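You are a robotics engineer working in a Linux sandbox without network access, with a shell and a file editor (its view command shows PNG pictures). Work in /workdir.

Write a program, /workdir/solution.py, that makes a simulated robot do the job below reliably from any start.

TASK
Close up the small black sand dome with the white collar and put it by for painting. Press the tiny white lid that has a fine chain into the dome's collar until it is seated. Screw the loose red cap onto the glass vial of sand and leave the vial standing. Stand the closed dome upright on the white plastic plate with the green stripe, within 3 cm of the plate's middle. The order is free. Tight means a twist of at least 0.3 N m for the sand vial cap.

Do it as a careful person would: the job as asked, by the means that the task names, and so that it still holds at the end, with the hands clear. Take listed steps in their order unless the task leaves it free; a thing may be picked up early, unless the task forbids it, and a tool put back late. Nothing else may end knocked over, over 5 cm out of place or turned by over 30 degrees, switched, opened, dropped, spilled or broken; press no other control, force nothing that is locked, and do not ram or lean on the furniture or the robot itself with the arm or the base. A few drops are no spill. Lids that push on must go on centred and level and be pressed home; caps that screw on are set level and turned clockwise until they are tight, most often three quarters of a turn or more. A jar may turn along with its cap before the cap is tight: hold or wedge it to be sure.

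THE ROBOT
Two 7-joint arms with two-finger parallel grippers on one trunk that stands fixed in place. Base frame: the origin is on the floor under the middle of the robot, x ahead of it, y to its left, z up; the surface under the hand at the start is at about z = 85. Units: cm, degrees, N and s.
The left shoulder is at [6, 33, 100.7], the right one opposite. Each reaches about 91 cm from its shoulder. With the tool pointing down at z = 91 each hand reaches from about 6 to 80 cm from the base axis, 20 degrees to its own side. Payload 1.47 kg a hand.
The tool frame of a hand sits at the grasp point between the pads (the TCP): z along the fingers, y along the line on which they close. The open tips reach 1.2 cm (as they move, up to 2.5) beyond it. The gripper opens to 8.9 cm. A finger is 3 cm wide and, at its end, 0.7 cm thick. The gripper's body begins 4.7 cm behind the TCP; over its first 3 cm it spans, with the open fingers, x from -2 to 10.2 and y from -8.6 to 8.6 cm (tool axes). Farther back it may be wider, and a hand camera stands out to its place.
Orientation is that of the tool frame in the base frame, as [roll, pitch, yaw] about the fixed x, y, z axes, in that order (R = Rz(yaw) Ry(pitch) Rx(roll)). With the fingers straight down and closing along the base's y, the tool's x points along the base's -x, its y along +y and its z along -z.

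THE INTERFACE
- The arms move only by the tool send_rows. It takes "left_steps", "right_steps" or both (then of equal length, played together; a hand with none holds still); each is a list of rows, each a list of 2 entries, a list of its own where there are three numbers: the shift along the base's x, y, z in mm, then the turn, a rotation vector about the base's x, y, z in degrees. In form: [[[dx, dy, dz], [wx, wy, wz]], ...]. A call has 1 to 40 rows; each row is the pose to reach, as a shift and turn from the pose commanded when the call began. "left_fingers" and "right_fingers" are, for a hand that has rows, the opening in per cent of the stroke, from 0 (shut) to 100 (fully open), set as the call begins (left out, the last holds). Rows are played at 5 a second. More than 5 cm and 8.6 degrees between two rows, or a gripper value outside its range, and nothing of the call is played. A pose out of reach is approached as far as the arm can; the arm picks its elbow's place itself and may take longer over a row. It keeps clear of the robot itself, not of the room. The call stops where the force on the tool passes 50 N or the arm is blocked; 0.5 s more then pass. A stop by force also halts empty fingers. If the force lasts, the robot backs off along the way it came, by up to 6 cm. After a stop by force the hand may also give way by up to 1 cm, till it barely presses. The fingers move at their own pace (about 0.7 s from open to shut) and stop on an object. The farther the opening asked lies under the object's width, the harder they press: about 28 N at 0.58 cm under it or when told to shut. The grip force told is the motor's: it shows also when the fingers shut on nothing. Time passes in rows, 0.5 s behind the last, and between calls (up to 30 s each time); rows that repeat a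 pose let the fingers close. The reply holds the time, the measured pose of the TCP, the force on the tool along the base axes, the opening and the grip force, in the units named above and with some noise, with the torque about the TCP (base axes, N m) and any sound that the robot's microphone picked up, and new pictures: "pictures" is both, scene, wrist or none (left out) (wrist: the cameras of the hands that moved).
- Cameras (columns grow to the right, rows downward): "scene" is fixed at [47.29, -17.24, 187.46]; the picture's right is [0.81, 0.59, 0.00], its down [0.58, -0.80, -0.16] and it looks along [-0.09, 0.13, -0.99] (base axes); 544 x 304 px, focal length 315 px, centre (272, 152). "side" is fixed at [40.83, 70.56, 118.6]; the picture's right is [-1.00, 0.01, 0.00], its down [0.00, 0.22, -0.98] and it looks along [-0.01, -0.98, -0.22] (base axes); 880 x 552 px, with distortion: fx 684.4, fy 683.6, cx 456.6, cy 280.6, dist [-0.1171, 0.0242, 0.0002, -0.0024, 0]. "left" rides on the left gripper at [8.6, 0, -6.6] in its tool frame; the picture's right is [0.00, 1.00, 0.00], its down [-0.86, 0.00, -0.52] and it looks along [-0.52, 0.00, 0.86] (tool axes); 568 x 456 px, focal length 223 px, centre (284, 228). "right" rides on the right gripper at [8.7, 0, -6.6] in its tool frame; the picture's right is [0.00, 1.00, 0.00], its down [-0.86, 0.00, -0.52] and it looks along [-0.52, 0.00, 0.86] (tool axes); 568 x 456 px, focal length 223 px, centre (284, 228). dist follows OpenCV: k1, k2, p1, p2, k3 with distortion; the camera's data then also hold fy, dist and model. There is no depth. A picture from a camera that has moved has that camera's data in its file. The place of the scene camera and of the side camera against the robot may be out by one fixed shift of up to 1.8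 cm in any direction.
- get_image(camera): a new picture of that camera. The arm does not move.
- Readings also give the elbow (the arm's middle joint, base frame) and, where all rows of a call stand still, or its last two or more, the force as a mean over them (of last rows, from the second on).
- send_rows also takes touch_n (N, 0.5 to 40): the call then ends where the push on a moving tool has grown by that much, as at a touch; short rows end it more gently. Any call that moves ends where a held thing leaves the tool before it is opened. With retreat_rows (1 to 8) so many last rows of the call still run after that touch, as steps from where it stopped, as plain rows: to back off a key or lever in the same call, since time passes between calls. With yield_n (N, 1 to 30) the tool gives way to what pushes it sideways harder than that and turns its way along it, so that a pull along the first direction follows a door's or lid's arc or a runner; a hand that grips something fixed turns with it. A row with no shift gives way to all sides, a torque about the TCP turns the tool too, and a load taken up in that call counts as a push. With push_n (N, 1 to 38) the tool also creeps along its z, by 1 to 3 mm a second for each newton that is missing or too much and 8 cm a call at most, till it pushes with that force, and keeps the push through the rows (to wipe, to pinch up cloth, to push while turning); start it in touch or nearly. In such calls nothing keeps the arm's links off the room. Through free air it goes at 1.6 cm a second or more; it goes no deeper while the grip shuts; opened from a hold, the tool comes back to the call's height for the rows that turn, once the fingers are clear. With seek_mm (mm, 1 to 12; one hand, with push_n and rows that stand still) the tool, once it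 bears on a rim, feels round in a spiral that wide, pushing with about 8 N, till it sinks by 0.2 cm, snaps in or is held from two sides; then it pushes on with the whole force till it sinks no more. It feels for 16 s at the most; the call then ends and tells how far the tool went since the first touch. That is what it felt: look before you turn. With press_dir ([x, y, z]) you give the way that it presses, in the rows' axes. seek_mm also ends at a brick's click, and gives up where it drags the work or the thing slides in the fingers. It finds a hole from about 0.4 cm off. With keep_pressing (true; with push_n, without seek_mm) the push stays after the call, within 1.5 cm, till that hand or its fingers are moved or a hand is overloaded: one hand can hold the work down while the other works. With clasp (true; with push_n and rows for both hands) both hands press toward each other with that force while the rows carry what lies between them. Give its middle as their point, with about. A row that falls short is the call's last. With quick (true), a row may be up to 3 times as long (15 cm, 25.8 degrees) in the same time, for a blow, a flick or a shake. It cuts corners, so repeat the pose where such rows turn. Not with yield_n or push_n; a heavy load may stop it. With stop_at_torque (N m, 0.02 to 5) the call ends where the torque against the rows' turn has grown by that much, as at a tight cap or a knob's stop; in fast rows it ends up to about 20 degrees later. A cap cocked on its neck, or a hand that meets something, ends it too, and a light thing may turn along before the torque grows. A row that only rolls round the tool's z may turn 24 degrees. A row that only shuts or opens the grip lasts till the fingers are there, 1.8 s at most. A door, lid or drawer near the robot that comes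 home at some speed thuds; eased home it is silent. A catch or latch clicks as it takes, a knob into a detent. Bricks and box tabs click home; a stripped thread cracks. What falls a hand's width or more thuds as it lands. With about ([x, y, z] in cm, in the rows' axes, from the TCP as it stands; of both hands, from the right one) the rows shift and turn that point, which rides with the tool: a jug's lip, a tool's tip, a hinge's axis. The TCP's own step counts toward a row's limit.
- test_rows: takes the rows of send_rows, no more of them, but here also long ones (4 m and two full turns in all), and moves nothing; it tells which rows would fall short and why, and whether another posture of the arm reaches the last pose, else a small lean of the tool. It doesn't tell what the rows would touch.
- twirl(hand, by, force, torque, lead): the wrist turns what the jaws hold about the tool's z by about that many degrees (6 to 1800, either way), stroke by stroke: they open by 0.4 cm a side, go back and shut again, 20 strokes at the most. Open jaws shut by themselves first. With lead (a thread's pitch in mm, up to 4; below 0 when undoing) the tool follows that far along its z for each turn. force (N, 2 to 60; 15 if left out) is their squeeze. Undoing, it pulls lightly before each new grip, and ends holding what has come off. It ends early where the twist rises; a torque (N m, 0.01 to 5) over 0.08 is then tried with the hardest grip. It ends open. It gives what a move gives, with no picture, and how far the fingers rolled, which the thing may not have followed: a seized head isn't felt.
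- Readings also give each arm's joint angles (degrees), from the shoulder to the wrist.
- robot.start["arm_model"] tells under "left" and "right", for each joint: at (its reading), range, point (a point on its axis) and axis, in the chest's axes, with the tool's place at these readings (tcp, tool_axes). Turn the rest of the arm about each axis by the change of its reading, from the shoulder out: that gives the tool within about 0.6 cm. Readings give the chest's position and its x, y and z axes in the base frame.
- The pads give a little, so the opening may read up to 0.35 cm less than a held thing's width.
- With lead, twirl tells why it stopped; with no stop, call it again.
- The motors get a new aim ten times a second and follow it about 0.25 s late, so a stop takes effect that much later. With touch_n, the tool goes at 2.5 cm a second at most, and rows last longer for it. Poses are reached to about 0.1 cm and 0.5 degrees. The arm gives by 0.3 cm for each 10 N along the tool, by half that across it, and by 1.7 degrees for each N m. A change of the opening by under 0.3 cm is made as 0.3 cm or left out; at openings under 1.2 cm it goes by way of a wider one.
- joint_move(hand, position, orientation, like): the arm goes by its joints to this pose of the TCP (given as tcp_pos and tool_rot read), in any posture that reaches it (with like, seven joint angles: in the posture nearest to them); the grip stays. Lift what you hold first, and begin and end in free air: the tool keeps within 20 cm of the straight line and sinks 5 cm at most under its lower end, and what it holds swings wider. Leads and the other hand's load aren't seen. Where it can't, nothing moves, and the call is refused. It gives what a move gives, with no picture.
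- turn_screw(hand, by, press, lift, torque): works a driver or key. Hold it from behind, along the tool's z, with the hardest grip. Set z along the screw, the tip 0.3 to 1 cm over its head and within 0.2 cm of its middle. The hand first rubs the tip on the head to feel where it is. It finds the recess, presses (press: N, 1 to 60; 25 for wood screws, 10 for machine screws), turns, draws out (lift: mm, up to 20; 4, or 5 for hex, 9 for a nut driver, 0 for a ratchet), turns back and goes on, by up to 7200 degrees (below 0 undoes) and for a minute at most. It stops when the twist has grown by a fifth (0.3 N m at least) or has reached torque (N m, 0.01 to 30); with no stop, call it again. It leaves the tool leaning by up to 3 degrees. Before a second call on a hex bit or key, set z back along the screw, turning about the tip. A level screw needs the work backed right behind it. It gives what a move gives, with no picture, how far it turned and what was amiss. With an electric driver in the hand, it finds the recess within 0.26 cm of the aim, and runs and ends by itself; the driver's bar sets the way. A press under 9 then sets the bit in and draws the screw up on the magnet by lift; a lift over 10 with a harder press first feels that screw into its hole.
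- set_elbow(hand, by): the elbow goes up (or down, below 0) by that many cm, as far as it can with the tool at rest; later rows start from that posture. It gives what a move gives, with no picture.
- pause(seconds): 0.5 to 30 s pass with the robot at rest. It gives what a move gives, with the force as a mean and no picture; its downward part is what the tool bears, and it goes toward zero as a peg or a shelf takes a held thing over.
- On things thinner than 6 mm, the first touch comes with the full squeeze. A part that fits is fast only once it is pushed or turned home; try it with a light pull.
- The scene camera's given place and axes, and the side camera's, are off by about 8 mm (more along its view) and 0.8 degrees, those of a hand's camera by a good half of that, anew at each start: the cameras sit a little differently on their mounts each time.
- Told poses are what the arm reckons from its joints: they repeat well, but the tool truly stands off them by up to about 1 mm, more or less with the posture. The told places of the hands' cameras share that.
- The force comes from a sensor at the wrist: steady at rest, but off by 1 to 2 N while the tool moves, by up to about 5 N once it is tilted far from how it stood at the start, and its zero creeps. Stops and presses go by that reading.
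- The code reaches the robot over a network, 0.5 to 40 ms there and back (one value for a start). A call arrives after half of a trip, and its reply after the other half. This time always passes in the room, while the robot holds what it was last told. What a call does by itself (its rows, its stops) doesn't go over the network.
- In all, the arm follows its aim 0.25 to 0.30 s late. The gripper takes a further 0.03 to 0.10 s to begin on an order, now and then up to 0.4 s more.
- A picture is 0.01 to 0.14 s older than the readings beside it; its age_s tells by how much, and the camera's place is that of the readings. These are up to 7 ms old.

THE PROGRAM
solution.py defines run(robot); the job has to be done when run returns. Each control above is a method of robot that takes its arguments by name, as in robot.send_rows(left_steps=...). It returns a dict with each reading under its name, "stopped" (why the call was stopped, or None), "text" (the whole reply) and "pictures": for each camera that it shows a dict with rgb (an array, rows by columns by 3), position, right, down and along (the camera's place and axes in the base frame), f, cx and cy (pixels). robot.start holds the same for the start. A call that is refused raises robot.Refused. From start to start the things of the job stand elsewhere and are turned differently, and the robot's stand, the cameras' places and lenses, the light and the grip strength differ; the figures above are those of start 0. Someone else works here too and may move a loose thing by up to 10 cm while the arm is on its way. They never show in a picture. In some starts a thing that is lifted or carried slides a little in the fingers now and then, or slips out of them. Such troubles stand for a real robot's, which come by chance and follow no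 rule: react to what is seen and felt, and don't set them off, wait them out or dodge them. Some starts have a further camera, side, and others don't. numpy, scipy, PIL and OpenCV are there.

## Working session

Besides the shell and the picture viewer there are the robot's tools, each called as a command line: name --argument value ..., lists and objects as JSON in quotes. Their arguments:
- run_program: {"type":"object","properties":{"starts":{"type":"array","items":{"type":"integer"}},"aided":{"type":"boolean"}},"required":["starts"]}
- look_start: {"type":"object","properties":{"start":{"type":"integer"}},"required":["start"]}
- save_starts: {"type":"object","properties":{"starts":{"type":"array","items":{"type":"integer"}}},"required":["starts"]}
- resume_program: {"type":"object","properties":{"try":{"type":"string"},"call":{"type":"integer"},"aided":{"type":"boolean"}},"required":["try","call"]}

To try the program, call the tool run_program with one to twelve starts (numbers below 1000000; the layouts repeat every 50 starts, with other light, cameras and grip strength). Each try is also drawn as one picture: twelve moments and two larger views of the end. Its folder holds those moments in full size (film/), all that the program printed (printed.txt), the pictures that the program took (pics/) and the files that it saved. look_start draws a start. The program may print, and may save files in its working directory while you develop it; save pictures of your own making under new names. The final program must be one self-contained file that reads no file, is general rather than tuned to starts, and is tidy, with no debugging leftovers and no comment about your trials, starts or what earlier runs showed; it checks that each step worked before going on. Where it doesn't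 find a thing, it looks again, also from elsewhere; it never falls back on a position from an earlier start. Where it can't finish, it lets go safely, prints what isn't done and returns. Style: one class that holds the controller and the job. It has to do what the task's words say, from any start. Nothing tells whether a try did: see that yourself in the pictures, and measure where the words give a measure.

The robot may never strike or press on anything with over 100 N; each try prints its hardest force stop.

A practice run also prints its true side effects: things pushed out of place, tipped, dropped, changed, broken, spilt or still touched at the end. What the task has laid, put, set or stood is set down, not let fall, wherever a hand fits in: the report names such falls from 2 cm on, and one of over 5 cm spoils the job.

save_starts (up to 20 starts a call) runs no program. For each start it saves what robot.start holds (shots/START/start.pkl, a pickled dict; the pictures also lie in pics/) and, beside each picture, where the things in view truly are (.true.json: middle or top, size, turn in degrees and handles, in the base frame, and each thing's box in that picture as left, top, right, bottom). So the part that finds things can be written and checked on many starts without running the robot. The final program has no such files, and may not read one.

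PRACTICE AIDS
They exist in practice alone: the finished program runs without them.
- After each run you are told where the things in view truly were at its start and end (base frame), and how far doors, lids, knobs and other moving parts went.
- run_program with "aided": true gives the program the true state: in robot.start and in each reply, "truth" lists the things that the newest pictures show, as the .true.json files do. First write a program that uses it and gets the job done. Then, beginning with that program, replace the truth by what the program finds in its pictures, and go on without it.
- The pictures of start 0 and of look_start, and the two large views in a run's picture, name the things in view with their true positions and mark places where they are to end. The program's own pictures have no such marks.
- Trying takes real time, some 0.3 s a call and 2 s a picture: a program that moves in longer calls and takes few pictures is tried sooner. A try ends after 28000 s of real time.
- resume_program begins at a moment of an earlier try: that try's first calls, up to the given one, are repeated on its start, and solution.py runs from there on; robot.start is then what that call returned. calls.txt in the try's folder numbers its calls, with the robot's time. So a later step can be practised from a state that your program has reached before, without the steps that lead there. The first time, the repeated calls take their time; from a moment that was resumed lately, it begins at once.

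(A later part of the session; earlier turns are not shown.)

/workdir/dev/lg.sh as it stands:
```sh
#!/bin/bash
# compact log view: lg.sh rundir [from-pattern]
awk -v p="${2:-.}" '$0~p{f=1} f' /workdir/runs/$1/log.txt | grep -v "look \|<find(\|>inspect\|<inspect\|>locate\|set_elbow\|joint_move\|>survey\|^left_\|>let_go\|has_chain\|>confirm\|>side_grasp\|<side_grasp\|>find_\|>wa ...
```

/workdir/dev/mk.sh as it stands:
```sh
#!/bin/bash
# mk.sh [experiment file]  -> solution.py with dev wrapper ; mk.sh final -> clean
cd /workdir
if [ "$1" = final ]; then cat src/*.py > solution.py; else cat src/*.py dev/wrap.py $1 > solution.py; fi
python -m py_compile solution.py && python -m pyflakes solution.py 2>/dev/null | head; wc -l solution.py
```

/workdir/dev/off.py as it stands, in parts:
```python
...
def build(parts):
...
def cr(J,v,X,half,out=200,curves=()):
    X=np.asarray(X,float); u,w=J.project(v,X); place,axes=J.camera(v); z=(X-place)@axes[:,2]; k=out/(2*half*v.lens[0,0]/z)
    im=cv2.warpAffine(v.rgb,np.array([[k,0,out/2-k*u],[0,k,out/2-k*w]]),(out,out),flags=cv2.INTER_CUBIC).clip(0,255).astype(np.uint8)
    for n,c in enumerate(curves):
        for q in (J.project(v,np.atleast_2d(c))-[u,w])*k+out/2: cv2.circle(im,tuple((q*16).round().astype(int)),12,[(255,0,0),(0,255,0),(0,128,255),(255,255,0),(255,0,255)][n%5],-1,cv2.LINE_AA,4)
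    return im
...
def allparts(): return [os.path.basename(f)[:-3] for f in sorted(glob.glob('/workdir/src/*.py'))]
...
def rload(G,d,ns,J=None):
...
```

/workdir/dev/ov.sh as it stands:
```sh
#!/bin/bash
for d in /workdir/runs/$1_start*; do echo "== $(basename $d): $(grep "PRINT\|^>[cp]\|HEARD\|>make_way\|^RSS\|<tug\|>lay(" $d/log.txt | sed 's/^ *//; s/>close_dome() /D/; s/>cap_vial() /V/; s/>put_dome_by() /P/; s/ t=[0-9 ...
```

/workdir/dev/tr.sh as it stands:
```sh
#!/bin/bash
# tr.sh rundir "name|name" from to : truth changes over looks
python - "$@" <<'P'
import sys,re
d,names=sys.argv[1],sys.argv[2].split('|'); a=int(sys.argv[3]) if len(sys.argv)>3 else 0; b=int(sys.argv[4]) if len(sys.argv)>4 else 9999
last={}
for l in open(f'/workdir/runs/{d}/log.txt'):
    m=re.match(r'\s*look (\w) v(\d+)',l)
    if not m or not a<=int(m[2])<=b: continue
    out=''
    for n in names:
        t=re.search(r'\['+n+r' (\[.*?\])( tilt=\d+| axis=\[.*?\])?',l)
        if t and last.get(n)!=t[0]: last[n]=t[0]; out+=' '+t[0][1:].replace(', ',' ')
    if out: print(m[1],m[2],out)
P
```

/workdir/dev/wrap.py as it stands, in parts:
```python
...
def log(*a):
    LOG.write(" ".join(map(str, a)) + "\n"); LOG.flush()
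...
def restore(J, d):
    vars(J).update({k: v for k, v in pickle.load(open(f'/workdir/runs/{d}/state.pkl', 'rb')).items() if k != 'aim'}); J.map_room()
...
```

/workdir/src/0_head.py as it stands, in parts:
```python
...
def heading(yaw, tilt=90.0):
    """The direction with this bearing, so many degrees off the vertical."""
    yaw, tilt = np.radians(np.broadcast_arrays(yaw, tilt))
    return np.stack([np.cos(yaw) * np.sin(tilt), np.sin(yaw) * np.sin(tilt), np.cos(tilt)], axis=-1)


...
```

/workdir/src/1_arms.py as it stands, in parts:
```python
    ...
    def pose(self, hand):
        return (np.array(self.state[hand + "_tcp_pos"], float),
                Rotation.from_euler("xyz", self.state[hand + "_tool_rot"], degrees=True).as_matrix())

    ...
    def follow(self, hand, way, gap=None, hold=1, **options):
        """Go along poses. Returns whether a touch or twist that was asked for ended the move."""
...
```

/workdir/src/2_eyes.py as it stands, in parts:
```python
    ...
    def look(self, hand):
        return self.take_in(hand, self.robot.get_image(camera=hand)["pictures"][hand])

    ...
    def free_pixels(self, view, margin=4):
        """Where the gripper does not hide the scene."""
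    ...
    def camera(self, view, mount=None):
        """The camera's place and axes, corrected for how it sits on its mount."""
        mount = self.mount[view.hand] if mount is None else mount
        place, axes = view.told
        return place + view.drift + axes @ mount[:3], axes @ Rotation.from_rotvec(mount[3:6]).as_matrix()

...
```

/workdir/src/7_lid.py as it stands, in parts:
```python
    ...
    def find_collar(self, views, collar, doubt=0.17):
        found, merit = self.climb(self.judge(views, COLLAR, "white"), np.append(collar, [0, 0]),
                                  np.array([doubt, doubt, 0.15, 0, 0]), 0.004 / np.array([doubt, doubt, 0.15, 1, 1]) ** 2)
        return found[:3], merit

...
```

run_program --starts '[68,69,72,73,74,75,76,77]' --aided true

```text
start 68: the program ran to its end; ended at 863 s after 340 calls; force stops 0; side effects: none; picture: runs/050_start68/film.png
truly, at the start (base frame, cm): sand dome middle [40.3, 7.2, 87.2], turned -152.0 degrees; sand vial middle [56.3, -30.1, 88.3], turned -57.0 degrees; styrene plate middle [43.5, -34.0, 85.2], turned -87.0 degrees; brass wire offcut middle [61.0, -3.5, 85.2], turned -88.0 degrees; sand vial cap middle [56.0, -23.0, 85.5], turned -90.0 degrees; ruled memo pad middle [69.7, 13.5, 85.2], turned -128.0 degrees; needle file middle [61.7, 33.5, 85.1], turned -86.0 degrees; red marking pen middle [68.7, 22.6, 85.3], turned 136.0 degrees; pin vice middle [61.7, -15.3, 85.4], turned 84.0 degrees; steam dome middle [74.4, 10.6, 89.4], turned -124.0 degrees; lid chain toggle middle [71.9, 15.4, 85.6], turned to -9.2 degrees (shut 0.0, open 110.0); chained dome lid middle [73.6, 16.3, 86.0], turned 19.0 degrees; fine paint brush middle [64.9, -27.4, 85.3], turned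 82.0 degrees; small parts bag middle [72.4, 21.4, 85.2]; glue cap middle [77.2, 18.7, 92.0], turned -78.0 degrees
truly, at the end (base frame, cm): sand dome middle [43.7, -33.9, 87.5], turned -151.0 degrees; sand vial middle [56.3, -30.1, 88.3], turned -57.0 degrees; styrene plate middle [43.5, -34.0, 85.2], turned -87.0 degrees; chained dome lid middle [43.6, -34.0, 89.5], turned -118.0 degrees; lid chain toggle middle [43.5, -34.1, 86.6], turned to -45.0 degrees (shut 0.0, open 110.0); sand vial cap middle [56.3, -30.1, 91.4], turned -104.0 degrees; needle file middle [61.7, 33.5, 85.1], turned -86.0 degrees; sanding block middle [66.0, -45.0, 86.5], turned -82.0 degrees; fine paint brush middle [64.9, -27.4, 85.3], turned 82.0 degrees
truly, parts that move: lid chain toggle turns from 0 (shut) to 110 (open) degrees: -9.2 at the start, -45.3 to 19.8 on the way, -45 at the end; smokebox door turns from 0 (shut) to 100 (open) degrees: 0 at the start, 0 to 0 on the way, 0 at the end; locomotive bell turns from 0 (shut) to 50 (open) degrees: 0 at the start, 0 to 0 on the way, 0 at the end; leading wheels turns from 0 (shut) to 360 (open) degrees: -0 at the start, -0 to -0 on the way, -0 at the end; parts box lid turns from 0 (shut) to 105 (open) degrees: -0 at the start, -0 to -0 on the way, -0 at the end; first lid chain link turns from 0 (shut) to 110 (open) degrees: -45.6 at the start, -47.8 to -45.3 on the way, -45.3 at the end; bench lamp switch turns from -24 (shut) to 24 (open) degrees: 24 at the start, 24 to 24 on the way, 24 at the end; second driving wheels turns from 0 (shut) to 360 (open) degrees: -0 at the start, -0 to -0 on the way, -0 at the end
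All done.

start 69: the program ran to its end; ended at 1179 s after 467 calls; force stops 0; side effects: none; picture: runs/050_start69/film.png
truly, at the start (base frame, cm): sand dome middle [41.2, 9.4, 87.2], turned -169.0 degrees; sand vial middle [46.1, 17.9, 88.3], turned 99.0 degrees; styrene plate middle [42.3, -8.2, 85.2], turned -163.0 degrees; sand vial cap middle [51.0, -18.0, 85.5], turned -90.0 degrees; pin vice middle [56.7, -10.3, 85.4], turned 84.0 degrees; fine paint brush middle [59.9, -22.3, 85.3], turned 82.0 degrees; soft dusting brush middle [64.5, -24.0, 85.5], turned 96.0 degrees; engine black jar lid middle [70.0, -13.0, 88.8], turned -90.0 degrees; engine black paint jar middle [70.0, -13.0, 87.0], turned -90.0 degrees; needle file middle [56.7, 38.5, 85.1], turned -86.0 degrees; ruled memo pad middle [64.7, 18.5, 85.2], turned -128.0 degrees; red marking pen middle [63.7, 27.6, 85.3], turned 136.0 degrees; steam dome middle [69.4, 15.6, 89.4], turned -124.0 degrees
truly, at the end (base frame, cm): sand dome middle [42.4, -8.1, 87.5], turned -173.0 degrees; sand vial middle [46.2, 18.0, 88.3], turned 97.0 degrees; styrene plate middle [42.3, -8.2, 85.2], turned -163.0 degrees; sand vial cap middle [46.2, 18.0, 91.4], turned -74.0 degrees; needle file middle [56.7, 38.5, 85.1], turned -86.0 degrees; lid blank middle [58.0, 49.0, 85.5], turned -90.0 degrees; sanding block middle [61.0, -40.0, 86.5], turned -82.0 degrees; chained dome lid middle [42.4, -8.1, 89.5], turned -139.0 degrees; silicone lid mould middle [63.0, 40.0, 86.6], turned -90.0 degrees; lid blank middle [59.5, 53.5, 85.5], turned -90.0 degrees; raw lid casting middle [58.0, 58.5, 85.7], turned -90.0 degrees; fine paint brush middle [59.9, -22.3, 85.3], turned 82.0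 degrees; red marking pen middle [63.7, 27.6, 85.3], turned 136.0 degrees; part-a bottle cap middle [71.5, 50.0, 95.8], turned -80.0 degrees; raw lid casting middle [59.5, 62.5, 85.7], turned -90.0 degrees
truly, parts that move: parts box lid turns from 0 (shut) to 105 (open) degrees: -0 at the start, -0 to -0 on the way, -0 at the end; locomotive bell turns from 0 (shut) to 50 (open) degrees: 0 at the start, 0 to 0 on the way, 0 at the end; first driving wheels turns from 0 (shut) to 360 (open) degrees: -0 at the start, -0 to -0 on the way, -0 at the end; leading wheels turns from 0 (shut) to 360 (open) degrees: -0 at the start, -0 to -0 on the way, -0 at the end; smokebox door turns from 0 (shut) to 100 (open) degrees: 0 at the start, 0 to 0 on the way, 0 at the end; lid chain toggle turns from 0 (shut) to 110 (open) degrees: -9.2 at the start, -11.2 to 25.9 on the way, -0.7 at the end
All done.

start 72: the program ran to its end; ended at 701 s after 268 calls; force stops 0; side effects: none; picture: runs/050_start72/film.png
truly, at the start (base frame, cm): sand dome middle [45.0, -11.7, 87.2], turned 112.0 degrees; sand vial middle [43.0, -21.8, 88.3], turned 51.0 degrees; styrene plate middle [36.9, 1.2, 85.2], turned 113.0 degrees; sand vial cap middle [51.0, -23.0, 85.5], turned -90.0 degrees; fine paint brush middle [59.9, -27.3, 85.3], turned 82.0 degrees; pin vice middle [56.7, -15.3, 85.4], turned 84.0 degrees; soft dusting brush middle [64.5, -29.0, 85.5], turned 96.0 degrees; sanding block middle [61.0, -45.0, 86.5], turned -82.0 degrees; brass wire offcut middle [56.0, -3.5, 85.2], turned -88.0 degrees; engine black jar lid middle [70.0, -18.0, 88.8], turned -90.0 degrees; engine black paint jar middle [70.0, -18.0, 87.0], turned -90.0 degrees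; ruled memo pad middle [64.7, 13.5, 85.2], turned -128.0 degrees; steam dome middle [69.4, 10.6, 89.4], turned -124.0 degrees; brush pot middle [77.0, -30.0, 88.7], turned -90.0 degrees; red marking pen middle [63.7, 22.6, 85.3], turned 136.0 degrees; glue cap middle [72.2, 18.7, 92.0], turned -78.0 degrees
truly, at the end (base frame, cm): sand dome middle [36.8, 1.3, 87.5], turned 116.0 degrees; sand vial middle [42.8, -21.9, 88.3], turned 49.0 degrees; styrene plate middle [36.9, 1.2, 85.2], turned 113.0 degrees; sand vial cap middle [42.8, -21.9, 91.4], turned -106.0 degrees; needle file middle [56.7, 33.5, 85.1], turned -86.0 degrees; lid blank middle [58.0, 44.0, 85.5], turned -90.0 degrees; sanding block middle [61.0, -45.0, 86.5], turned -82.0 degrees; lid blank middle [59.5, 48.5, 85.5], turned -90.0 degrees; raw lid casting middle [58.0, 53.5, 85.7], turned -90.0 degrees; fine paint brush middle [59.9, -27.3, 85.3], turned 82.0 degrees; silicone lid mould middle [63.0, 35.0, 86.6], turned -90.0 degrees; raw lid casting middle [59.5, 57.5, 85.7], turned -90.0 degrees; part-a bottle cap middle [71.5, 45.0, 95.8], turned -80.0 degrees; soft dusting brush middle [64.5, -29.0, 85.5], turned 96.0 degrees; pin vice middle [56.7, -15.3, 85.4], turned 84.0 degrees; mixing cup middle [61.0, 62.5, 87.4], turned -90.0 degrees
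truly, parts that move: parts box lid turns from 0 (shut) to 105 (open) degrees: -0 at the start, -0 to -0 on the way, -0 at the end; smokebox door turns from 0 (shut) to 100 (open) degrees: 0 at the start, 0 to 0 on the way, 0 at the end; leading wheels turns from 0 (shut) to 360 (open) degrees: -0 at the start, -0 to -0 on the way, -0 at the end; lid chain toggle turns from 0 (shut) to 110 (open) degrees: -9.2 at the start, -9.7 to 43.7 on the way, 5.2 at the end; first lid chain link turns from 0 (shut) to 110 (open) degrees: -49.2 at the start, -50 to -49 on the way, -49 at the end
All done.

start 73: the program ran to its end; ended at 763 s after 330 calls; force stops 0; side effects: none; picture: runs/050_start73/film.png
truly, at the start (base frame, cm): sand dome middle [36.7, 10.9, 87.2], turned 145.0 degrees; sand vial middle [51.9, -27.5, 88.3], turned 21.0 degrees; styrene plate middle [37.0, -11.6, 85.2], turned 8.0 degrees; sand vial cap middle [51.0, -18.0, 85.5], turned -90.0 degrees; fine paint brush middle [59.9, -22.3, 85.3], turned 82.0 degrees; sanding block middle [61.0, -40.0, 86.5], turned -82.0 degrees; pin vice middle [56.7, -10.3, 85.4], turned 84.0 degrees; soft dusting brush middle [64.5, -24.0, 85.5], turned 96.0 degrees; ruled memo pad middle [64.7, 18.5, 85.2], turned -128.0 degrees; steam dome middle [69.4, 15.6, 89.4], turned -124.0 degrees; red marking pen middle [63.7, 27.6, 85.3], turned 136.0 degrees; engine black jar lid middle [70.0, -13.0, 88.8], turned -90.0 degrees; chained dome lid middle [68.6, 21.3, 86.0], turned 19.0 degrees; needle file middle [56.7, 38.5, 85.1], turned -86.0 degrees; glue cap middle [72.2, 23.7, 92.0], turned -78.0 degrees; engine black paint jar middle [70.0, -13.0, 87.0], turned -90.0 degrees
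truly, at the end (base frame, cm): sand dome middle [37.1, -11.6, 87.5], turned 144.0 degrees; sand vial middle [52.0, -27.5, 88.3], turned 22.0 degrees; styrene plate middle [37.0, -11.6, 85.2], turned 8.0 degrees; sand vial cap middle [52.0, -27.5, 91.4], turned -85.0 degrees; needle file middle [56.7, 38.5, 85.1], turned -86.0 degrees; lid blank middle [58.0, 49.0, 85.5], turned -90.0 degrees; sanding block middle [61.0, -40.0, 86.5], turned -82.0 degrees; silicone lid mould middle [63.0, 40.0, 86.6], turned -90.0 degrees; lid blank middle [59.5, 53.5, 85.5], turned -90.0 degrees; raw lid casting middle [58.0, 58.5, 85.7], turned -90.0 degrees; fine paint brush middle [59.9, -22.3, 85.3], turned 82.0 degrees; part-a bottle cap middle [71.5, 50.0, 95.8], turned -80.0 degrees; red marking pen middle [63.7, 27.6, 85.3], turned 136.0 degrees; raw lid casting middle [59.5, 62.5, 85.7], turned -90.0 degrees
truly, parts that move: parts box lid turns from 0 (shut) to 105 (open) degrees: -0 at the start, -0 to -0 on the way, -0 at the end; smokebox door turns from 0 (shut) to 100 (open) degrees: 0 at the start, 0 to 0 on the way, 0 at the end; first driving wheels turns from 0 (shut) to 360 (open) degrees: -0 at the start, -0 to -0 on the way, -0 at the end; leading wheels turns from 0 (shut) to 360 (open) degrees: -0 at the start, -0 to -0 on the way, -0 at the end; lid chain toggle turns from 0 (shut) to 110 (open) degrees: -9.2 at the start, -82.9 to 110 on the way, 110 at the end; first lid chain link turns from 0 (shut) to 110 (open) degrees: -47.5 at the start, -109.9 to -41.9 on the way, -42.3 at the end; bench lamp switch turns from -24 (shut) to 24 (open) degrees: 24 at the start, 24 to 24 on the way, 24 at the end; near coupling rod turns from 0 (shut) to 360 (open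) degrees: 0 at the start, 0 to 0 on the way, 0 at the end
All done.

start 74: the program ran to its end; ended at 763 s after 309 calls; force stops 0; side effects: none; picture: runs/050_start74/film.png
truly, at the start (base frame, cm): sand dome middle [48.0, 8.1, 87.2], turned 169.0 degrees; sand vial middle [31.6, 8.1, 88.3], turned 35.0 degrees; styrene plate middle [48.0, -24.0, 85.2], turned 117.0 degrees; sand vial cap middle [51.0, -13.0, 85.5], turned -90.0 degrees; pin vice middle [56.7, -5.3, 85.4], turned 84.0 degrees; fine paint brush middle [59.9, -17.3, 85.3], turned 82.0 degrees; soft dusting brush middle [64.5, -19.0, 85.5], turned 96.0 degrees; engine black jar lid middle [70.0, -8.0, 88.8], turned -90.0 degrees; steam dome middle [69.4, 20.6, 89.4], turned -124.0 degrees; ruled memo pad middle [64.7, 23.5, 85.2], turned -128.0 degrees
truly, at the end (base frame, cm): sand dome middle [48.1, -23.9, 87.5], turned 160.0 degrees; sand vial middle [41.0, -9.0, 88.3], turned 36.0 degrees; styrene plate middle [48.0, -24.0, 85.2], turned 117.0 degrees; chained dome lid middle [48.1, -23.9, 89.5], turned -121.0 degrees; needle file middle [56.7, 43.5, 85.1], turned -86.0 degrees; sand vial cap middle [41.0, -9.0, 91.4], turned -96.0 degrees; sanding block middle [61.0, -35.0, 86.5], turned -82.0 degrees; lid blank middle [58.0, 54.0, 85.5], turned -90.0 degrees; silicone lid mould middle [63.0, 45.0, 86.6], turned -90.0 degrees; red marking pen middle [63.7, 32.6, 85.3], turned 136.0 degrees; lid blank middle [59.5, 58.5, 85.5], turned -90.0 degrees; bench rag middle [64.3, -52.3, 85.1], its own corners [[56.7, -44.6, 85.1], [57.8, -60.4, 85.2], [71.5, -59.7, 85.1], [70.4, -44.0, 85.1]], 100% lying open; raw lid casting middle [58.0, 63.5, 85.7],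 turned -90.0 degrees; fine paint brush middle [59.9, -17.3, 85.3], turned 82.0 degrees
truly, parts that move: smokebox door turns from 0 (shut) to 100 (open) degrees: 0 at the start, 0 to 0 on the way, 0 at the end; near coupling rod turns from 0 (shut) to 360 (open) degrees: 0 at the start, 0 to 0 on the way, 0 at the end; first driving wheels turns from 0 (shut) to 360 (open) degrees: -0 at the start, -0 to -0 on the way, -0 at the end; parts box lid turns from 0 (shut) to 105 (open) degrees: -0 at the start, -0 to -0 on the way, -0 at the end; lid chain toggle turns from 0 (shut) to 110 (open) degrees: -9.2 at the start, -32.4 to 12.6 on the way, 0.1 at the end; first lid chain link turns from 0 (shut) to 110 (open) degrees: -47.4 at the start, -52.5 to -47.4 on the way, -48.2 at the end
All done.

start 75: the program ran to its end; ended at 642 s after 267 calls; force stops 0; side effects: none; picture: runs/050_start75/film.png
truly, at the start (base frame, cm): sand dome middle [46.4, 2.1, 87.2], turned -80.0 degrees; sand vial middle [47.6, 13.3, 88.3], turned -93.0 degrees; styrene plate middle [34.7, -28.1, 85.2], turned 5.0 degrees; sand vial cap middle [51.0, -23.0, 85.5], turned -90.0 degrees; pin vice middle [56.7, -15.3, 85.4], turned 84.0 degrees; brass wire offcut middle [56.0, -3.5, 85.2], turned -88.0 degrees; fine paint brush middle [59.9, -27.3, 85.3], turned 82.0 degrees; engine black jar lid middle [70.0, -18.0, 88.8], turned -90.0 degrees; soft dusting brush middle [64.5, -29.0, 85.5], turned 96.0 degrees; engine black paint jar middle [70.0, -18.0, 87.0], turned -90.0 degrees; needle file middle [56.7, 33.5, 85.1], turned -86.0 degrees; ruled memo pad middle [64.7, 13.5, 85.2], turned -128.0 degrees; red marking pen middle [63.7, 22.6,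 85.3], turned 136.0 degrees; steam dome middle [69.4, 10.6, 89.4], turned -124.0 degrees
truly, at the end (base frame, cm): sand dome middle [34.9, -28.2, 87.5], turned -110.0 degrees; sand vial middle [47.6, 13.3, 88.3], turned -93.0 degrees; styrene plate middle [34.7, -28.1, 85.2], turned 5.0 degrees; chained dome lid middle [34.9, -28.2, 89.5], turned -145.0 degrees; lid chain toggle middle [34.7, -28.3, 86.5], turned to 0.6 degrees (shut 0.0, open 110.0); sand vial cap middle [47.6, 13.3, 91.4], turned -70.0 degrees; needle file middle [56.7, 33.5, 85.1], turned -86.0 degrees; sanding block middle [61.0, -45.0, 86.5], turned -82.0 degrees; fine paint brush middle [59.9, -27.3, 85.3], turned 82.0 degrees; silicone lid mould middle [63.0, 35.0, 86.6], turned -90.0 degrees; soft dusting brush middle [64.5, -29.0, 85.5], turned 96.0 degrees; pin vice middle [56.7, -15.3, 85.4], turned 84.0 degrees; mixing cup middle [61.0, 62.5, 87.4], turned -90.0 degrees
truly, parts that move: lid chain toggle turns from 0 (shut) to 110 (open) degrees: -9.2 at the start, -10.2 to 22.6 on the way, 0.6 at the end; parts box lid turns from 0 (shut) to 105 (open) degrees: -0 at the start, -0 to -0 on the way, -0 at the end; smokebox door turns from 0 (shut) to 100 (open) degrees: 0 at the start, 0 to 0 on the way, 0 at the end; locomotive bell turns from 0 (shut) to 50 (open) degrees: 0 at the start, 0 to 0 on the way, 0 at the end; leading wheels turns from 0 (shut) to 360 (open) degrees: -0 at the start, -0 to -0 on the way, -0 at the end; first lid chain link turns from 0 (shut) to 110 (open) degrees: -46.9 at the start, -46.9 to -45.9 on the way, -46.7 at the end
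All done.

start 76: the program ran to its end; ended at 866 s after 361 calls; force stops 0; side effects: none; picture: runs/050_start76/film.png
truly, at the start (base frame, cm): sand dome middle [34.3, -0.4, 87.2], turned 158.0 degrees; sand vial middle [31.6, 10.3, 88.3], turned 170.0 degrees; styrene plate middle [34.1, -23.0, 85.2], turned -141.0 degrees; sand vial cap middle [46.0, -18.0, 85.5], turned -90.0 degrees; pin vice middle [51.7, -10.3, 85.4], turned 84.0 degrees; ruled memo pad middle [59.7, 18.5, 85.2], turned -128.0 degrees; fine paint brush middle [54.9, -22.3, 85.3], turned 82.0 degrees; red marking pen middle [58.7, 27.6, 85.3], turned 136.0 degrees; steam dome middle [64.4, 15.6, 89.4], turned -124.0 degrees; needle file middle [51.7, 38.5, 85.1], turned -86.0 degrees; chained dome lid middle [63.6, 21.3, 86.0], turned 19.0 degrees; glue cap middle [67.2, 23.7, 92.0], turned -78.0 degrees; soft dusting brush middle [59.5, -24.0, 85.5], turned 96.0 degrees; small parts bag middle [62.4, 26.4, 85.2]; engine black jar lid middle [65.0, -13.0, 88.8], turned -90.0 degrees; glue bottle middle [67.2, 23.7, 89.1], turned -78.0 degrees
truly, at the end (base frame, cm): sand dome middle [34.2, -23.0, 87.5], turned 169.0 degrees; sand vial middle [31.7, 10.3, 88.3], turned 170.0 degrees; styrene plate middle [34.1, -23.0, 85.2], turned -141.0 degrees; chained dome lid middle [34.1, -23.0, 89.5], turned -132.0 degrees; needle file middle [51.7, 38.5, 85.1], turned -86.0 degrees; lid blank middle [53.0, 49.0, 85.5], turned -90.0 degrees; sanding block middle [56.0, -40.0, 86.5], turned -82.0 degrees; sand vial cap middle [31.7, 10.3, 91.4], turned -76.0 degrees; silicone lid mould middle [58.0, 40.0, 86.6], turned -90.0 degrees; lid blank middle [54.5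, 53.5, 85.5], turned -90.0 degrees; raw lid casting middle [53.0, 58.5, 85.7], turned -90.0 degrees; fine paint brush middle [54.9, -22.3, 85.3], turned 82.0 degrees; part-a bottle cap middle [66.5, 50.0, 95.8], turned -80.0 degrees; red marking pen middle [58.7, 27.6, 85.3], turned 136.0 degrees; soft dusting brush middle [59.5, -24.0, 85.5], turned 96.0 degrees; raw lid casting middle [54.5, 62.5, 85.7], turned -90.0 degrees
truly, parts that move: parts box lid turns from 0 (shut) to 105 (open) degrees: -0 at the start, -0 to -0 on the way, -0 at the end; smokebox door turns from 0 (shut) to 100 (open) degrees: 0 at the start, 0 to 0 on the way, 0 at the end; first driving wheels turns from 0 (shut) to 360 (open) degrees: -0 at the start, -0 to -0 on the way, -0 at the end; leading wheels turns from 0 (shut) to 360 (open) degrees: -0 at the start, -0 to -0 on the way, -0 at the end; lid chain toggle turns from 0 (shut) to 110 (open) degrees: -9.2 at the start, -43.8 to 9 on the way, -40.7 at the end; second lid chain link turns from 0 (shut) to 110 (open) degrees: 0.1 at the start, -0.4 to 0.1 on the way, -0.4 at the end
All done.

start 77: the program ran to its end; ended at 1193 s after 483 calls; force stops 0; side effects: none; picture: runs/050_start77/film.png
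truly, at the start (base frame, cm): sand dome middle [51.5, -11.8, 87.2], turned 143.0 degrees; sand vial middle [57.3, 8.0, 88.3], turned -102.0 degrees; styrene plate middle [40.8, -7.1, 85.2], turned 173.0 degrees; sand vial cap middle [56.0, -23.0, 85.5], turned -90.0 degrees; pin vice middle [61.7, -15.3, 85.4], turned 84.0 degrees; brass wire offcut middle [61.0, -3.5, 85.2], turned -88.0 degrees; fine paint brush middle [64.9, -27.4, 85.3], turned 82.0 degrees
truly, at the end (base frame, cm): sand dome middle [40.8, -7.1, 87.5], turned 149.0 degrees; sand vial middle [57.3, 8.0, 88.3], turned -102.0 degrees; styrene plate middle [40.8, -7.1, 85.2], turned 173.0 degrees; needle file middle [61.7, 33.5, 85.1], turned -86.0 degrees; chained dome lid middle [40.8, -7.0, 89.5], turned 94.0 degrees; sanding block middle [66.0, -45.0, 86.5], turned -82.0 degrees; lid chain toggle middle [40.8, -6.8, 86.5], turned to -0.0 degrees (shut 0.0, open 110.0); fine paint brush middle [64.9, -27.4, 85.3], turned 82.0 degrees
truly, parts that move: lid chain toggle turns from 0 (shut) to 110 (open) degrees: -9.2 at the start, -31.6 to 19.3 on the way, -0 at the end; smokebox door turns from 0 (shut) to 100 (open) degrees: 0 at the start, 0 to 0 on the way, 0 at the end; locomotive bell turns from 0 (shut) to 50 (open) degrees: 0 at the start, 0 to 0 on the way, 0 at the end; leading wheels turns from 0 (shut) to 360 (open) degrees: -0 at the start, -0 to -0 on the way, -0 at the end; parts box lid turns from 0 (shut) to 105 (open) degrees: -0 at the start, -0 to -0 on the way, -0 at the end; first lid chain link turns from 0 (shut) to 110 (open) degrees: -47.9 at the start, -50.4 to -47.9 on the way, -47.9 at the end
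All done.
```

```bash
cd /workdir; sed -i 's/\\|>lay(" /\\|>lay(\\|>centre_lid\\|>press_lid\\|>stand_lid" /; s/s\/PRINT \/\/;/s\/PRINT \/\/; s\/>\\(centre\\|press\\|stand\\)_lid.*\/\\1\/; s\/>make_way.*#\/way#\/; s\/the held thing left the tool\/LEFT\/; s\/Setback: \/!\/;/' dev/ov.sh; dev/ov.sh 050 | cut -c1-700; for s in 72 73; do dev/tr.sh 050_start$s "lid" | tail -1; done; dev/tr.sh 050_start77 cap | tail -1
```

```text
== 050_start68: D#30 tugT stand D#91 centre !the lid does not go into the collar D#155 centre press HEARD snap D#192 V#200 V#274 P#280 lay#320 P#324 All done. RSS 299 CPU 96.710706763 
== 050_start69: D#30 tugT stand D#100 centre !the lid does not go into the collar D#164 centre !the lid does not go into the collar D#227 press D#249 way#265 lay#281 D#285 HEARD snap !the fingers missed the lid D#300 press D#315 V#323 V#399 P#408 lay#446 P#450 All done. RSS 297 CPU 125.117363515 
== 050_start72: D#29 tugT stand D#84 centre press HEARD snap D#127 V#135 way#148 lay#162 V#166 V#245 P#251 All done. RSS 298 CPU 106.785423598 
== 050_start73: D#31 tugF tugF tugT stand D#144 centre press HEARD snap D#179 V#187 V#262 P#269 lay#310 P#314 All done. RSS 299 CPU 101.158106246 
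== 050_start74: D#30 tugT stand D#101 centre press HEARD snap D#125 V#133 way#147 lay#163 V#167 V#241 P#247 lay#289 P#293 All done. RSS 297 CPU 126.99512109 
== 050_start75: D#32 tugT stand D#87 centre press HEARD snap D#117 V#125 V#200 P#206 lay#246 P#250 All done. RSS 299 CPU 97.325478476 
== 050_start76: D#32 tugT stand D#109 centre !the lid does not go into the collar D#173 centre press HEARD snap D#197 V#205 V#296 P#303 lay#342 P#346 All done. RSS 297 CPU 108.333366873 
== 050_start77: D#29 tugT stand D#95 centre !the lid does not go into the collar D#159 centre !the lid does not go into the collar D#222 press D#243 !(left hand): LEFT D#262 press D#284 stand D#311 press HEARD snap D#333 V#341 V#416 P#422 lay#462 P#466 All done. RSS 297 CPU 113.821322579 
l 170  lid [36.8 1.3 89.5] tilt=0
r 316  lid [37.1 -11.6 89.5] tilt=1
r 408  cap [57.3 8.0 91.4] tilt=0
```

```bash
cd /workdir; for s in 68 76 77 69; do echo == $s; dev/lg.sh 050_start$s ">stand_lid" 130 | grep -v "<choose\|dome_hindrance\|shows\|>pick\|>feel_in" | awk '/>close_dome/{n++} n<2' | awk '/mv l/{k++; if(k>7 && k%12) next} {print}' | cut -c1-100 | grep -v "^ *!\|unwind\|recover"; dev/tr.sh 050_start$s "lid|dome" 78 175; done
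```

```text
== 68
 >stand_lid((<v84>,<v86>,<v87>),[40.25 7.08 89.36]) #87 t=254
 climb ([40.27 7.2 91.43 144.73 4.27],0.48)
 mv l #89 [40.39, 8.82, 91.85] [280. 10. -15.] F [0.1, 0.1, 0.4] Tz -0.03 g 1.39 16.9 stop 
<close_dome = False
>close_dome() #91 t=264
 <locate = [40.69 7.06 89.34]
 <lid_on_dome = [40.52 7.44 90.07 100.48 0. ]
 >centre_lid([40.69 7.06 89.36],[40.52 7.44 90.07 100.48 0. ]) #100 t=281
 mv l #102 [40.45, 7.52, 92.59] [143. -0. 0.] F [0.0, 0.3, 0.1] Tz 0.0 g 1.97 0.1 
 mv l #103 [40.49, 7.48, 92.17] [143. -0. 0.] F [0.2, -0.1, 0.2] Tz 0.01 g 1.97 0.1 
 holds lid True 1.43 15.2
 mv l #105 [40.63, 7.11, 92.16] [143. -0. 0.] F [-0.9, 0.5, 3.7] Tz 0.01 g 1.43 15.9 
 mv l #106 [40.61, 7.22, 92.16] [143. -0. 0.] F [-0.9, 0.6, 3.7] Tz 0.0 g 1.43 15.4 
 mv l #107 [40.67, 7.01, 92.16] [143. -0. 0.] F [-1.0, 0.7, 4.2] Tz 0.01 g 1.43 15.1 
 mv l #108 [40.54, 7.12, 92.16] [143. -0. 0.] F [-0.8, 0.8, 3.9] Tz 0.0 g 1.43 15.3 
 mv l #113 [40.47, 7.04, 92.16] [143. -0. 0.] F [-1.0, 1.0, 4.0] Tz 0.0 g 1.43 15.4 
 mv l #125 [40.63, 7.02, 92.15] [143. -0. 0.] F [-1.1, 0.8, 3.8] Tz 0.01 g 1.43 15.3 
 mv l #137 [40.46, 7.02, 92.41] [143. -0. 0.] F [-1.1, 1.4, 7.8] Tz 0.0 g 1.43 15.6 
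 mv l #149 [40.93, 7.15, 92.13] [143. -0. 0.] F [-0.6, 0.5, 3.9] Tz 0.0 g 1.43 15.5 
 <feel_in = False
PRINT Setback: the lid does not go into the collar
r 80  lid [40.3 7.3 91.1] tilt=4 dome [40.3 7.2 87.2] tilt=0
r 82  lid [40.3 7.3 91.6] tilt=4 dome [40.2 7.1 87.3] tilt=3
r 84  lid [40.3 7.3 91.1] tilt=4 dome [40.3 7.1 87.2] tilt=0
l 94  lid [40.6 7.5 89.8] tilt=0 dome [40.8 7.1 87.2] tilt=0
l 157  lid [40.6 7.3 89.8] tilt=0 dome [40.8 6.8 87.2] tilt=0
== 76
 >stand_lid((<v102>,<v104>,<v105>),[34.32 -0.4 89.36]) #105 t=292
 climb ([34.42 -0.3 91.29 214.38 6.95],0.45)
 mv l #107 [34.38, 1.62, 91.7] [280. 17. -15.] F [-0.1, -0.4, 0.6] Tz 0.0 g 1.4 16.8 stop 
<close_dome = False
>close_dome() #109 t=302
 <locate = [34.26 -0.38 89.39]
 <lid_on_dome = [34.32 0.03 90.1 22.84 0. ]
 >centre_lid([34.26 -0.38 89.36],[34.32 0.03 90.1 22.84 0. ]) #118 t=319
 mv l #120 [34.32, -0.06, 92.58] [131. -0. 0.] F [-0.4, -0.6, 0.7] Tz 0.02 g 1.93 0.0 
 mv l #121 [34.3, -0.05, 92.27] [131. -0. 0.] F [0.0, -0.6, 0.7] Tz 0.01 g 1.93 0.1 
 holds lid True 1.44 17.1
 mv l #123 [34.24, -0.54, 92.26] [131. -0. 0.] F [-0.4, -0.8, 3.2] Tz 0.01 g 1.44 16.6 
 mv l #124 [34.21, -0.49, 92.24] [131. -0. 0.] F [-0.8, -0.1, 3.5] Tz 0.02 g 1.44 16.2 
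 mv l #125 [34.34, -0.64, 92.26] [131. -0. 0.] F [-1.0, 0.1, 3.6] Tz 0.0 g 1.44 17.2 
 mv l #126 [34.19, -0.56, 92.26] [131. -0. 0.] F [-1.4, 0.3, 4.5] Tz 0.02 g 1.44 17.5 
 mv l #131 [34.13, -0.66, 92.55] [131. -0. 0.] F [-1.6, 0.0, 7.3] Tz 0.01 g 1.44 16.8 
 mv l #143 [34.25, -0.6, 92.25] [131. -0. 0.] F [-0.8, 0.2, 4.5] Tz 0.01 g 1.44 16.4 
 mv l #155 [34.08, -0.66, 92.49] [131. -0. 0.] F [-0.9, 0.1, 7.1] Tz 0.0 g 1.44 17.0 
 mv l #167 [34.57, -0.49, 92.2] [131. -0. 0.] F [-0.9, -0.5, 3.2] Tz 0.01 g 1.44 17.0 
 <feel_in = False
PRINT Setback: the lid does not go into the collar
r 89  lid [34.3 -0.3 94.2] tilt=4 dome [34.3 -0.4 87.2] tilt=0
r 96  lid [34.3 -0.2 91.0] tilt=4
r 98  lid [34.3 -0.2 91.5] tilt=4 dome [34.3 -0.4 87.2] tilt=2
r 100  lid [34.3 -0.2 91.6] tilt=4 dome [34.3 -0.4 87.3] tilt=3
r 102  lid [34.4 -0.3 91.0] tilt=4 dome [34.3 -0.3 87.2] tilt=0
l 112  lid [34.2 0.0 89.8] tilt=0 dome [34.2 -0.4 87.2] tilt=0
l 175  lid [34.3 0.0 89.8] tilt=0 dome [34.2 -0.5 87.2] tilt=0
== 77
 >stand_lid((<v88>,<v90>,<v91>),[54.5 -6.17 89.36]) #91 t=253
 climb ([54.58 -6.06 91.33 -307.53 -2.12],0.45)
 mv l #93 [54.44, -4.32, 91.76] [280. 15. -11.] F [0.3, 0.4, 0.4] Tz 0.0 g 1.4 18.2 stop 
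<close_dome = False
>close_dome() #95 t=263
 <locate = [54.83 -6.49 89.4]
 <lid_on_dome = [54.6 -6.08 90.08 171.97 0. ]
 >centre_lid([54.83 -6.49 89.36],[54.6 -6.08 90.08 171.97 0. ]) #104 t=280
 mv l #106 [54.63, -6.07, 92.57] [140. -0. 0.] F [0.0, 0.3, -0.3] Tz 0.01 g 1.92 0.0 
 mv l #107 [54.65, -6.07, 92.15] [140. -0. 0.] F [-0.1, 0.0, -0.1] Tz 0.01 g 1.92 0.0 
 holds lid True 1.44 17.1
 mv l #109 [54.93, -6.55, 92.15] [140. -0. 0.] F [0.2, 0.1, 2.3] Tz 0.01 g 1.44 16.6 
 mv l #110 [54.86, -6.45, 92.17] [140. -0. 0.] F [-0.5, 0.9, 3.5] Tz 0.01 g 1.44 16.6 
 mv l #111 [54.96, -6.66, 92.15] [140. -0. 0.] F [-0.2, 0.8, 2.8] Tz 0.01 g 1.44 17.5 
 mv l #112 [54.77, -6.52, 92.16] [140. -0. 0.] F [-0.6, 0.4, 3.1] Tz 0.01 g 1.44 16.8 
 mv l #117 [54.74, -6.62, 92.17] [140. -0. 0.] F [-0.7, 0.6, 3.0] Tz 0.0 g 1.44 17.0 
 mv l #129 [54.87, -6.62, 92.15] [140. -0. 0.] F [0.7, -0.2, 2.6] Tz 0.01 g 1.44 17.2 
 mv l #141 [54.67, -6.62, 92.42] [140. -0. 0.] F [-0.6, 0.7, 6.5] Tz 0.01 g 1.44 16.8 
 mv l #153 [55.15, -6.51, 92.14] [140. -0. 0.] F [-0.2, 0.4, 2.2] Tz 0.02 g 1.44 16.9 
 <feel_in = False
PRINT Setback: the lid does not go into the collar
r 80  lid [54.6 -6.1 91.0] tilt=4 dome [54.5 -6.2 87.2] tilt=0
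r 82  lid [54.6 -6.1 91.5] tilt=4
r 84  lid [54.5 -6.1 91.7] tilt=4 dome [54.5 -6.3 87.3] tilt=2
r 86  lid [54.5 -6.1 91.8] tilt=4 dome [54.5 -6.3 87.4] tilt=2
r 88  lid [54.5 -6.1 91.0] tilt=4 dome [54.5 -6.3 87.2] tilt=0
r 90  lid [54.6 -6.1 91.0] tilt=4
l 98  lid [54.6 -6.1 89.8] tilt=0 dome [54.9 -6.6 87.2] tilt=0
l 161  lid [54.7 -6.1 89.8] tilt=0 dome [54.9 -6.4 87.2] tilt=0
== 69
 >stand_lid((<v93>,<v95>,<v96>),[41.19 15.38 89.33]) #96 t=263
 climb ([41.18 15.45 91.48 -203.65 7.08],0.43)
 mv l #98 [41.25, 17.22, 91.82] [280. 10. -13.] F [-0.1, -0.1, 0.5] Tz 0.01 g 1.4 17.5 stop 
<close_dome = False
>close_dome() #100 t=273
 <locate = [41.78 15.52 89.37]
 <lid_on_dome = [41.58 15.93 90.07 134.41 0. ]
 >centre_lid([41.78 15.52 89.33],[41.58 15.93 90.07 134.41 0. ]) #109 t=291
 mv l #111 [41.61, 16.0, 92.58] [155. -0. 0.] F [-0.1, 0.0, 0.3] Tz 0.0 g 1.93 0.1 
 mv l #112 [41.62, 15.99, 92.21] [155. -0. 0.] F [0.0, 0.2, 0.2] Tz 0.0 g 1.93 0.1 
 holds lid True 1.44 16.8
 mv l #114 [41.86, 15.58, 92.22] [155. -0. 0.] F [-1.2, 0.8, 4.4] Tz 0.01 g 1.44 17.2 
 mv l #115 [41.82, 15.73, 92.21] [155. -0. 0.] F [-1.0, 0.4, 4.0] Tz 0.0 g 1.44 16.8 
 mv l #116 [41.88, 15.49, 92.21] [155. -0. 0.] F [-1.1, 0.6, 4.3] Tz 0.0 g 1.44 16.8 
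 mv l #117 [41.74, 15.65, 92.18] [155. -0. 0.] F [-1.0, 0.5, 4.3] Tz 0.01 g 1.44 17.3 
 mv l #122 [41.68, 15.5, 92.19] [155. -0. 0.] F [-1.1, 0.6, 4.2] Tz 0.01 g 1.44 16.7 
 mv l #134 [41.86, 15.59, 92.17] [155. -0. 0.] F [-1.2, 0.7, 4.5] Tz 0.0 g 1.44 17.2 
 mv l #146 [41.65, 15.51, 92.15] [155. -0. 0.] F [-0.7, 0.5, 4.1] Tz 0.01 g 1.44 17.3 
 mv l #158 [42.13, 15.68, 92.13] [155. -0. 0.] F [-0.2, 0.1, 2.7] Tz 0.01 g 1.44 16.8 
 <feel_in = False
PRINT Setback: the lid does not go into the collar
r 79  lid [41.2 15.4 94.0] tilt=11 dome [41.1 15.4 87.2] tilt=0
r 87  lid [41.0 15.6 91.2] tilt=11
r 89  lid [41.0 15.6 91.6] tilt=11 dome [41.1 15.4 87.3] tilt=3
r 91  lid [41.0 15.6 91.8] tilt=11 dome [41.1 15.4 87.4] tilt=5
r 93  lid [41.0 15.6 91.2] tilt=11 dome [41.1 15.5 87.2] tilt=0
l 103  lid [41.4 16.0 89.8] tilt=0 dome [41.7 15.5 87.2] tilt=0
l 166  lid [41.7 15.8 89.8] tilt=0 dome [41.8 15.3 87.2] tilt=0
```

```bash
cd /workdir/dev; cat > t.py <<'E'
from off import *
from PIL import Image
G=build(allparts()); rows=[]
for d,ns in (('050_start68',(84,86)),('050_start76',(102,104)),('050_start77',(88,90))):
    J,V=rload(G,d,ns); r=[]
    for v in V:
        c=np.array(v.T['sand dome']['centre'])+[0,0,2.8]
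        r.append(cr(J,v,c,1.8,300))
    rows.append(np.vstack(r))
Image.fromarray(np.hstack(rows)).save('/workdir/pics/a.png')
E
python t.py; cd ..; for d in runs/04[6-9]_start* runs/050_start*; do echo -n "$(basename $d | sed s/_start/:/) "; awk '/>feel_in\(left/{f=1;n=0} f&&/mv l/{n++} f&&/[<!]feel_in/{printf "%d ",n; f=0}' $d/log.txt; echo -n "| "; done
```

```text
046:1 | 046:11 | 046:13 | 046:14 37 | 046:22 | 046:5 | 047:5 25 | 047:54 4 | 047:56 | 047:57 3 | 047:58 20 | 047:59 1 | 047:60 1 | 047:62 | 048:54 13 | 048:65 12 10 | 048:66 1 | 048:67 20 | 048:68 | 048:69 2 | 048:70 7 | 048:71 19 | 049:68 7 | 050:68 46 9 | 050:69 46 46 | 050:72 19 | 050:73 12 | 050:74 1 | 050:75 7 | 050:76 46 1 | 050:77 46 46 | 
```

View /workdir/pics/a.png

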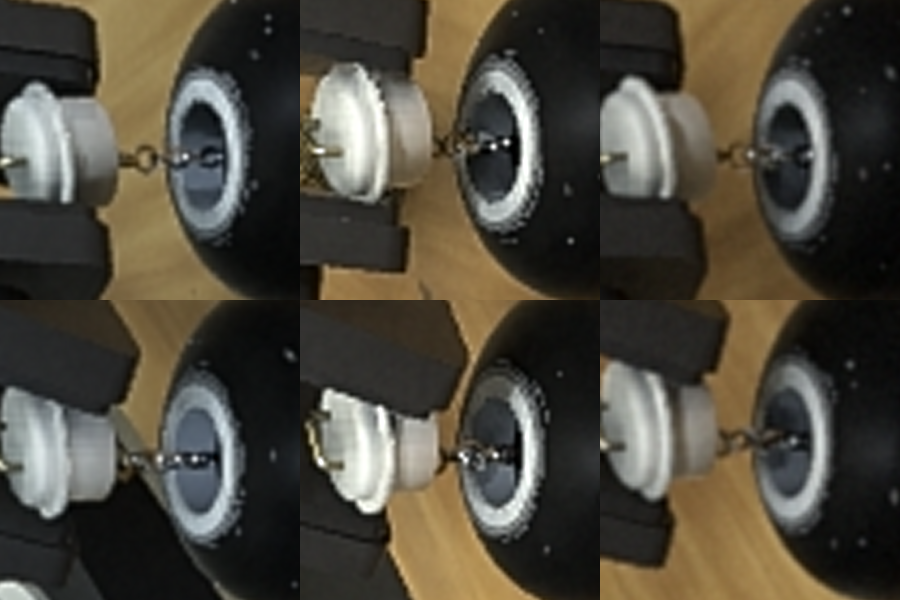

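```bash
cd /workdir; cat > dev/e24.py <<'E'

def main(J):
    global SHOW
    restore(J,'050_start68'); J.places={}; SHOW=('lid','dome')
    start=J.pose('left')[0]; place=start+[0.17,-0.38,0]; collar=np.array([40.69,7.06,89.36])
    def see():
        v=J.look('left'); v.free=J.free_pixels(v,1); c,m=J.find_collar([v],collar)
        pl,ax=J.camera(v); c=pl+(c-pl)*(89.36-pl[2])/(c[2]-pl[2]); T=J.robot.now
        log('SEE',(J.pose('left')[0]-place).round(2),'F',J.state['left_contact_force'],'col',(c-collar)[:2].round(2),'%.2f'%m,T.get('sand dome',{}).get('centre'),T.get('chained dome lid',{}).get('centre'),T.get('chained dome lid',{}).get('tilt'))
    see()
    grid = np.array([a * heading(0) + b * heading(60) for a, b in itertools.product(range(-3, 4), repeat=2)])
    for offset in sorted(grid, key=np.linalg.norm)[:19]:
        way = np.tile(np.concatenate(J.aim['left']), (10, 1))
        way[2:, :2] = (place + 0.1 * offset)[:2]
        way[:, 2] = place[2] + np.array([0.4, 0.6, 0.6, 0.5, 0.3, 0.15, 0.05, -0.05, -0.13, -0.2])
        J.follow('left', way, hold=2); log('OFF',(0.1*offset[:2]).round(2)); see()
        if J.pose('left')[0][2] < place[2] - 0.11: break
E
dev/mk.sh dev/e24.py
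```

```text
1406 solution.py
```

resume_program --try "050_start68" --call 104 --aided true

```text
start 68: the program ran to its end; ended at 355 s after 39 calls; force stops 0; side effects: sand dome/cap is still touched; picture: runs/051_start68/film.png
truly, at the start (base frame, cm): sand dome middle [40.3, 7.2, 87.2], turned -152.0 degrees; sand vial middle [56.3, -30.1, 88.3], turned -57.0 degrees; styrene plate middle [43.5, -34.0, 85.2], turned -87.0 degrees; brass wire offcut middle [61.0, -3.5, 85.2], turned -88.0 degrees; sand vial cap middle [56.0, -23.0, 85.5], turned -90.0 degrees; ruled memo pad middle [69.7, 13.5, 85.2], turned -128.0 degrees; needle file middle [61.7, 33.5, 85.1], turned -86.0 degrees; red marking pen middle [68.7, 22.6, 85.3], turned 136.0 degrees; pin vice middle [61.7, -15.3, 85.4], turned 84.0 degrees; steam dome middle [74.4, 10.6, 89.4], turned -124.0 degrees; lid chain toggle middle [71.9, 15.4, 85.6], turned to -9.2 degrees (shut 0.0, open 110.0); chained dome lid middle [73.6, 16.3, 86.0], turned 19.0 degrees; fine paint brush middle [64.9, -27.4, 85.3], turned 82.0 degrees; small parts bag middle [72.4, 21.4, 85.2]; glue cap middle [77.2, 18.7, 92.0], turned -78.0 degrees
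truly, at the end (base frame, cm): sand dome middle [40.8, 7.0, 87.2], turned -152.0 degrees; sand vial middle [56.3, -30.1, 88.3], turned -57.0 degrees; styrene plate middle [43.5, -34.0, 85.2], turned -87.0 degrees; chained dome lid middle [40.9, 7.0, 89.8], turned -114.0 degrees; lid chain toggle middle [40.8, 6.7, 87.1], turned to -45.0 degrees (shut 0.0, open 110.0); brass wire offcut middle [61.0, -3.5, 85.2], turned -88.0 degrees; ruled memo pad middle [69.7, 13.5, 85.2], turned -128.0 degrees; pin vice middle [61.7, -15.3, 85.4], turned 84.0 degrees; red marking pen middle [68.7, 22.6, 85.3], turned 136.0 degrees; steam dome middle [74.4, 10.6, 89.4], turned -124.0 degrees; needle file middle [61.7, 33.5, 85.1], turned -86.0 degrees; sand vial cap middle [56.0, -23.0, 85.5], turned -90.0 degrees; small parts bag middle [72.4, 21.4, 85.2]; glue cap middle [77.2, 18.7, 92.0], turned -78.0 degrees; glue bottle middle [77.2, 18.7, 89.1], turned -78.0 degrees; silicone lid mould middle [68.0, 35.0, 86.6], turned -90.0 degrees
truly, parts that move: lid chain toggle turns from 0 (shut) to 110 (open) degrees: -9.2 at the start, -45 to 19.8 on the way, -45 at the end; smokebox door turns from 0 (shut) to 100 (open) degrees: 0 at the start, 0 to 0 on the way, 0 at the end; locomotive bell turns from 0 (shut) to 50 (open) degrees: 0 at the start, 0 to 0 on the way, 0 at the end; parts box lid turns from 0 (shut) to 105 (open) degrees: -0 at the start, -0 to -0 on the way, -0 at the end
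```

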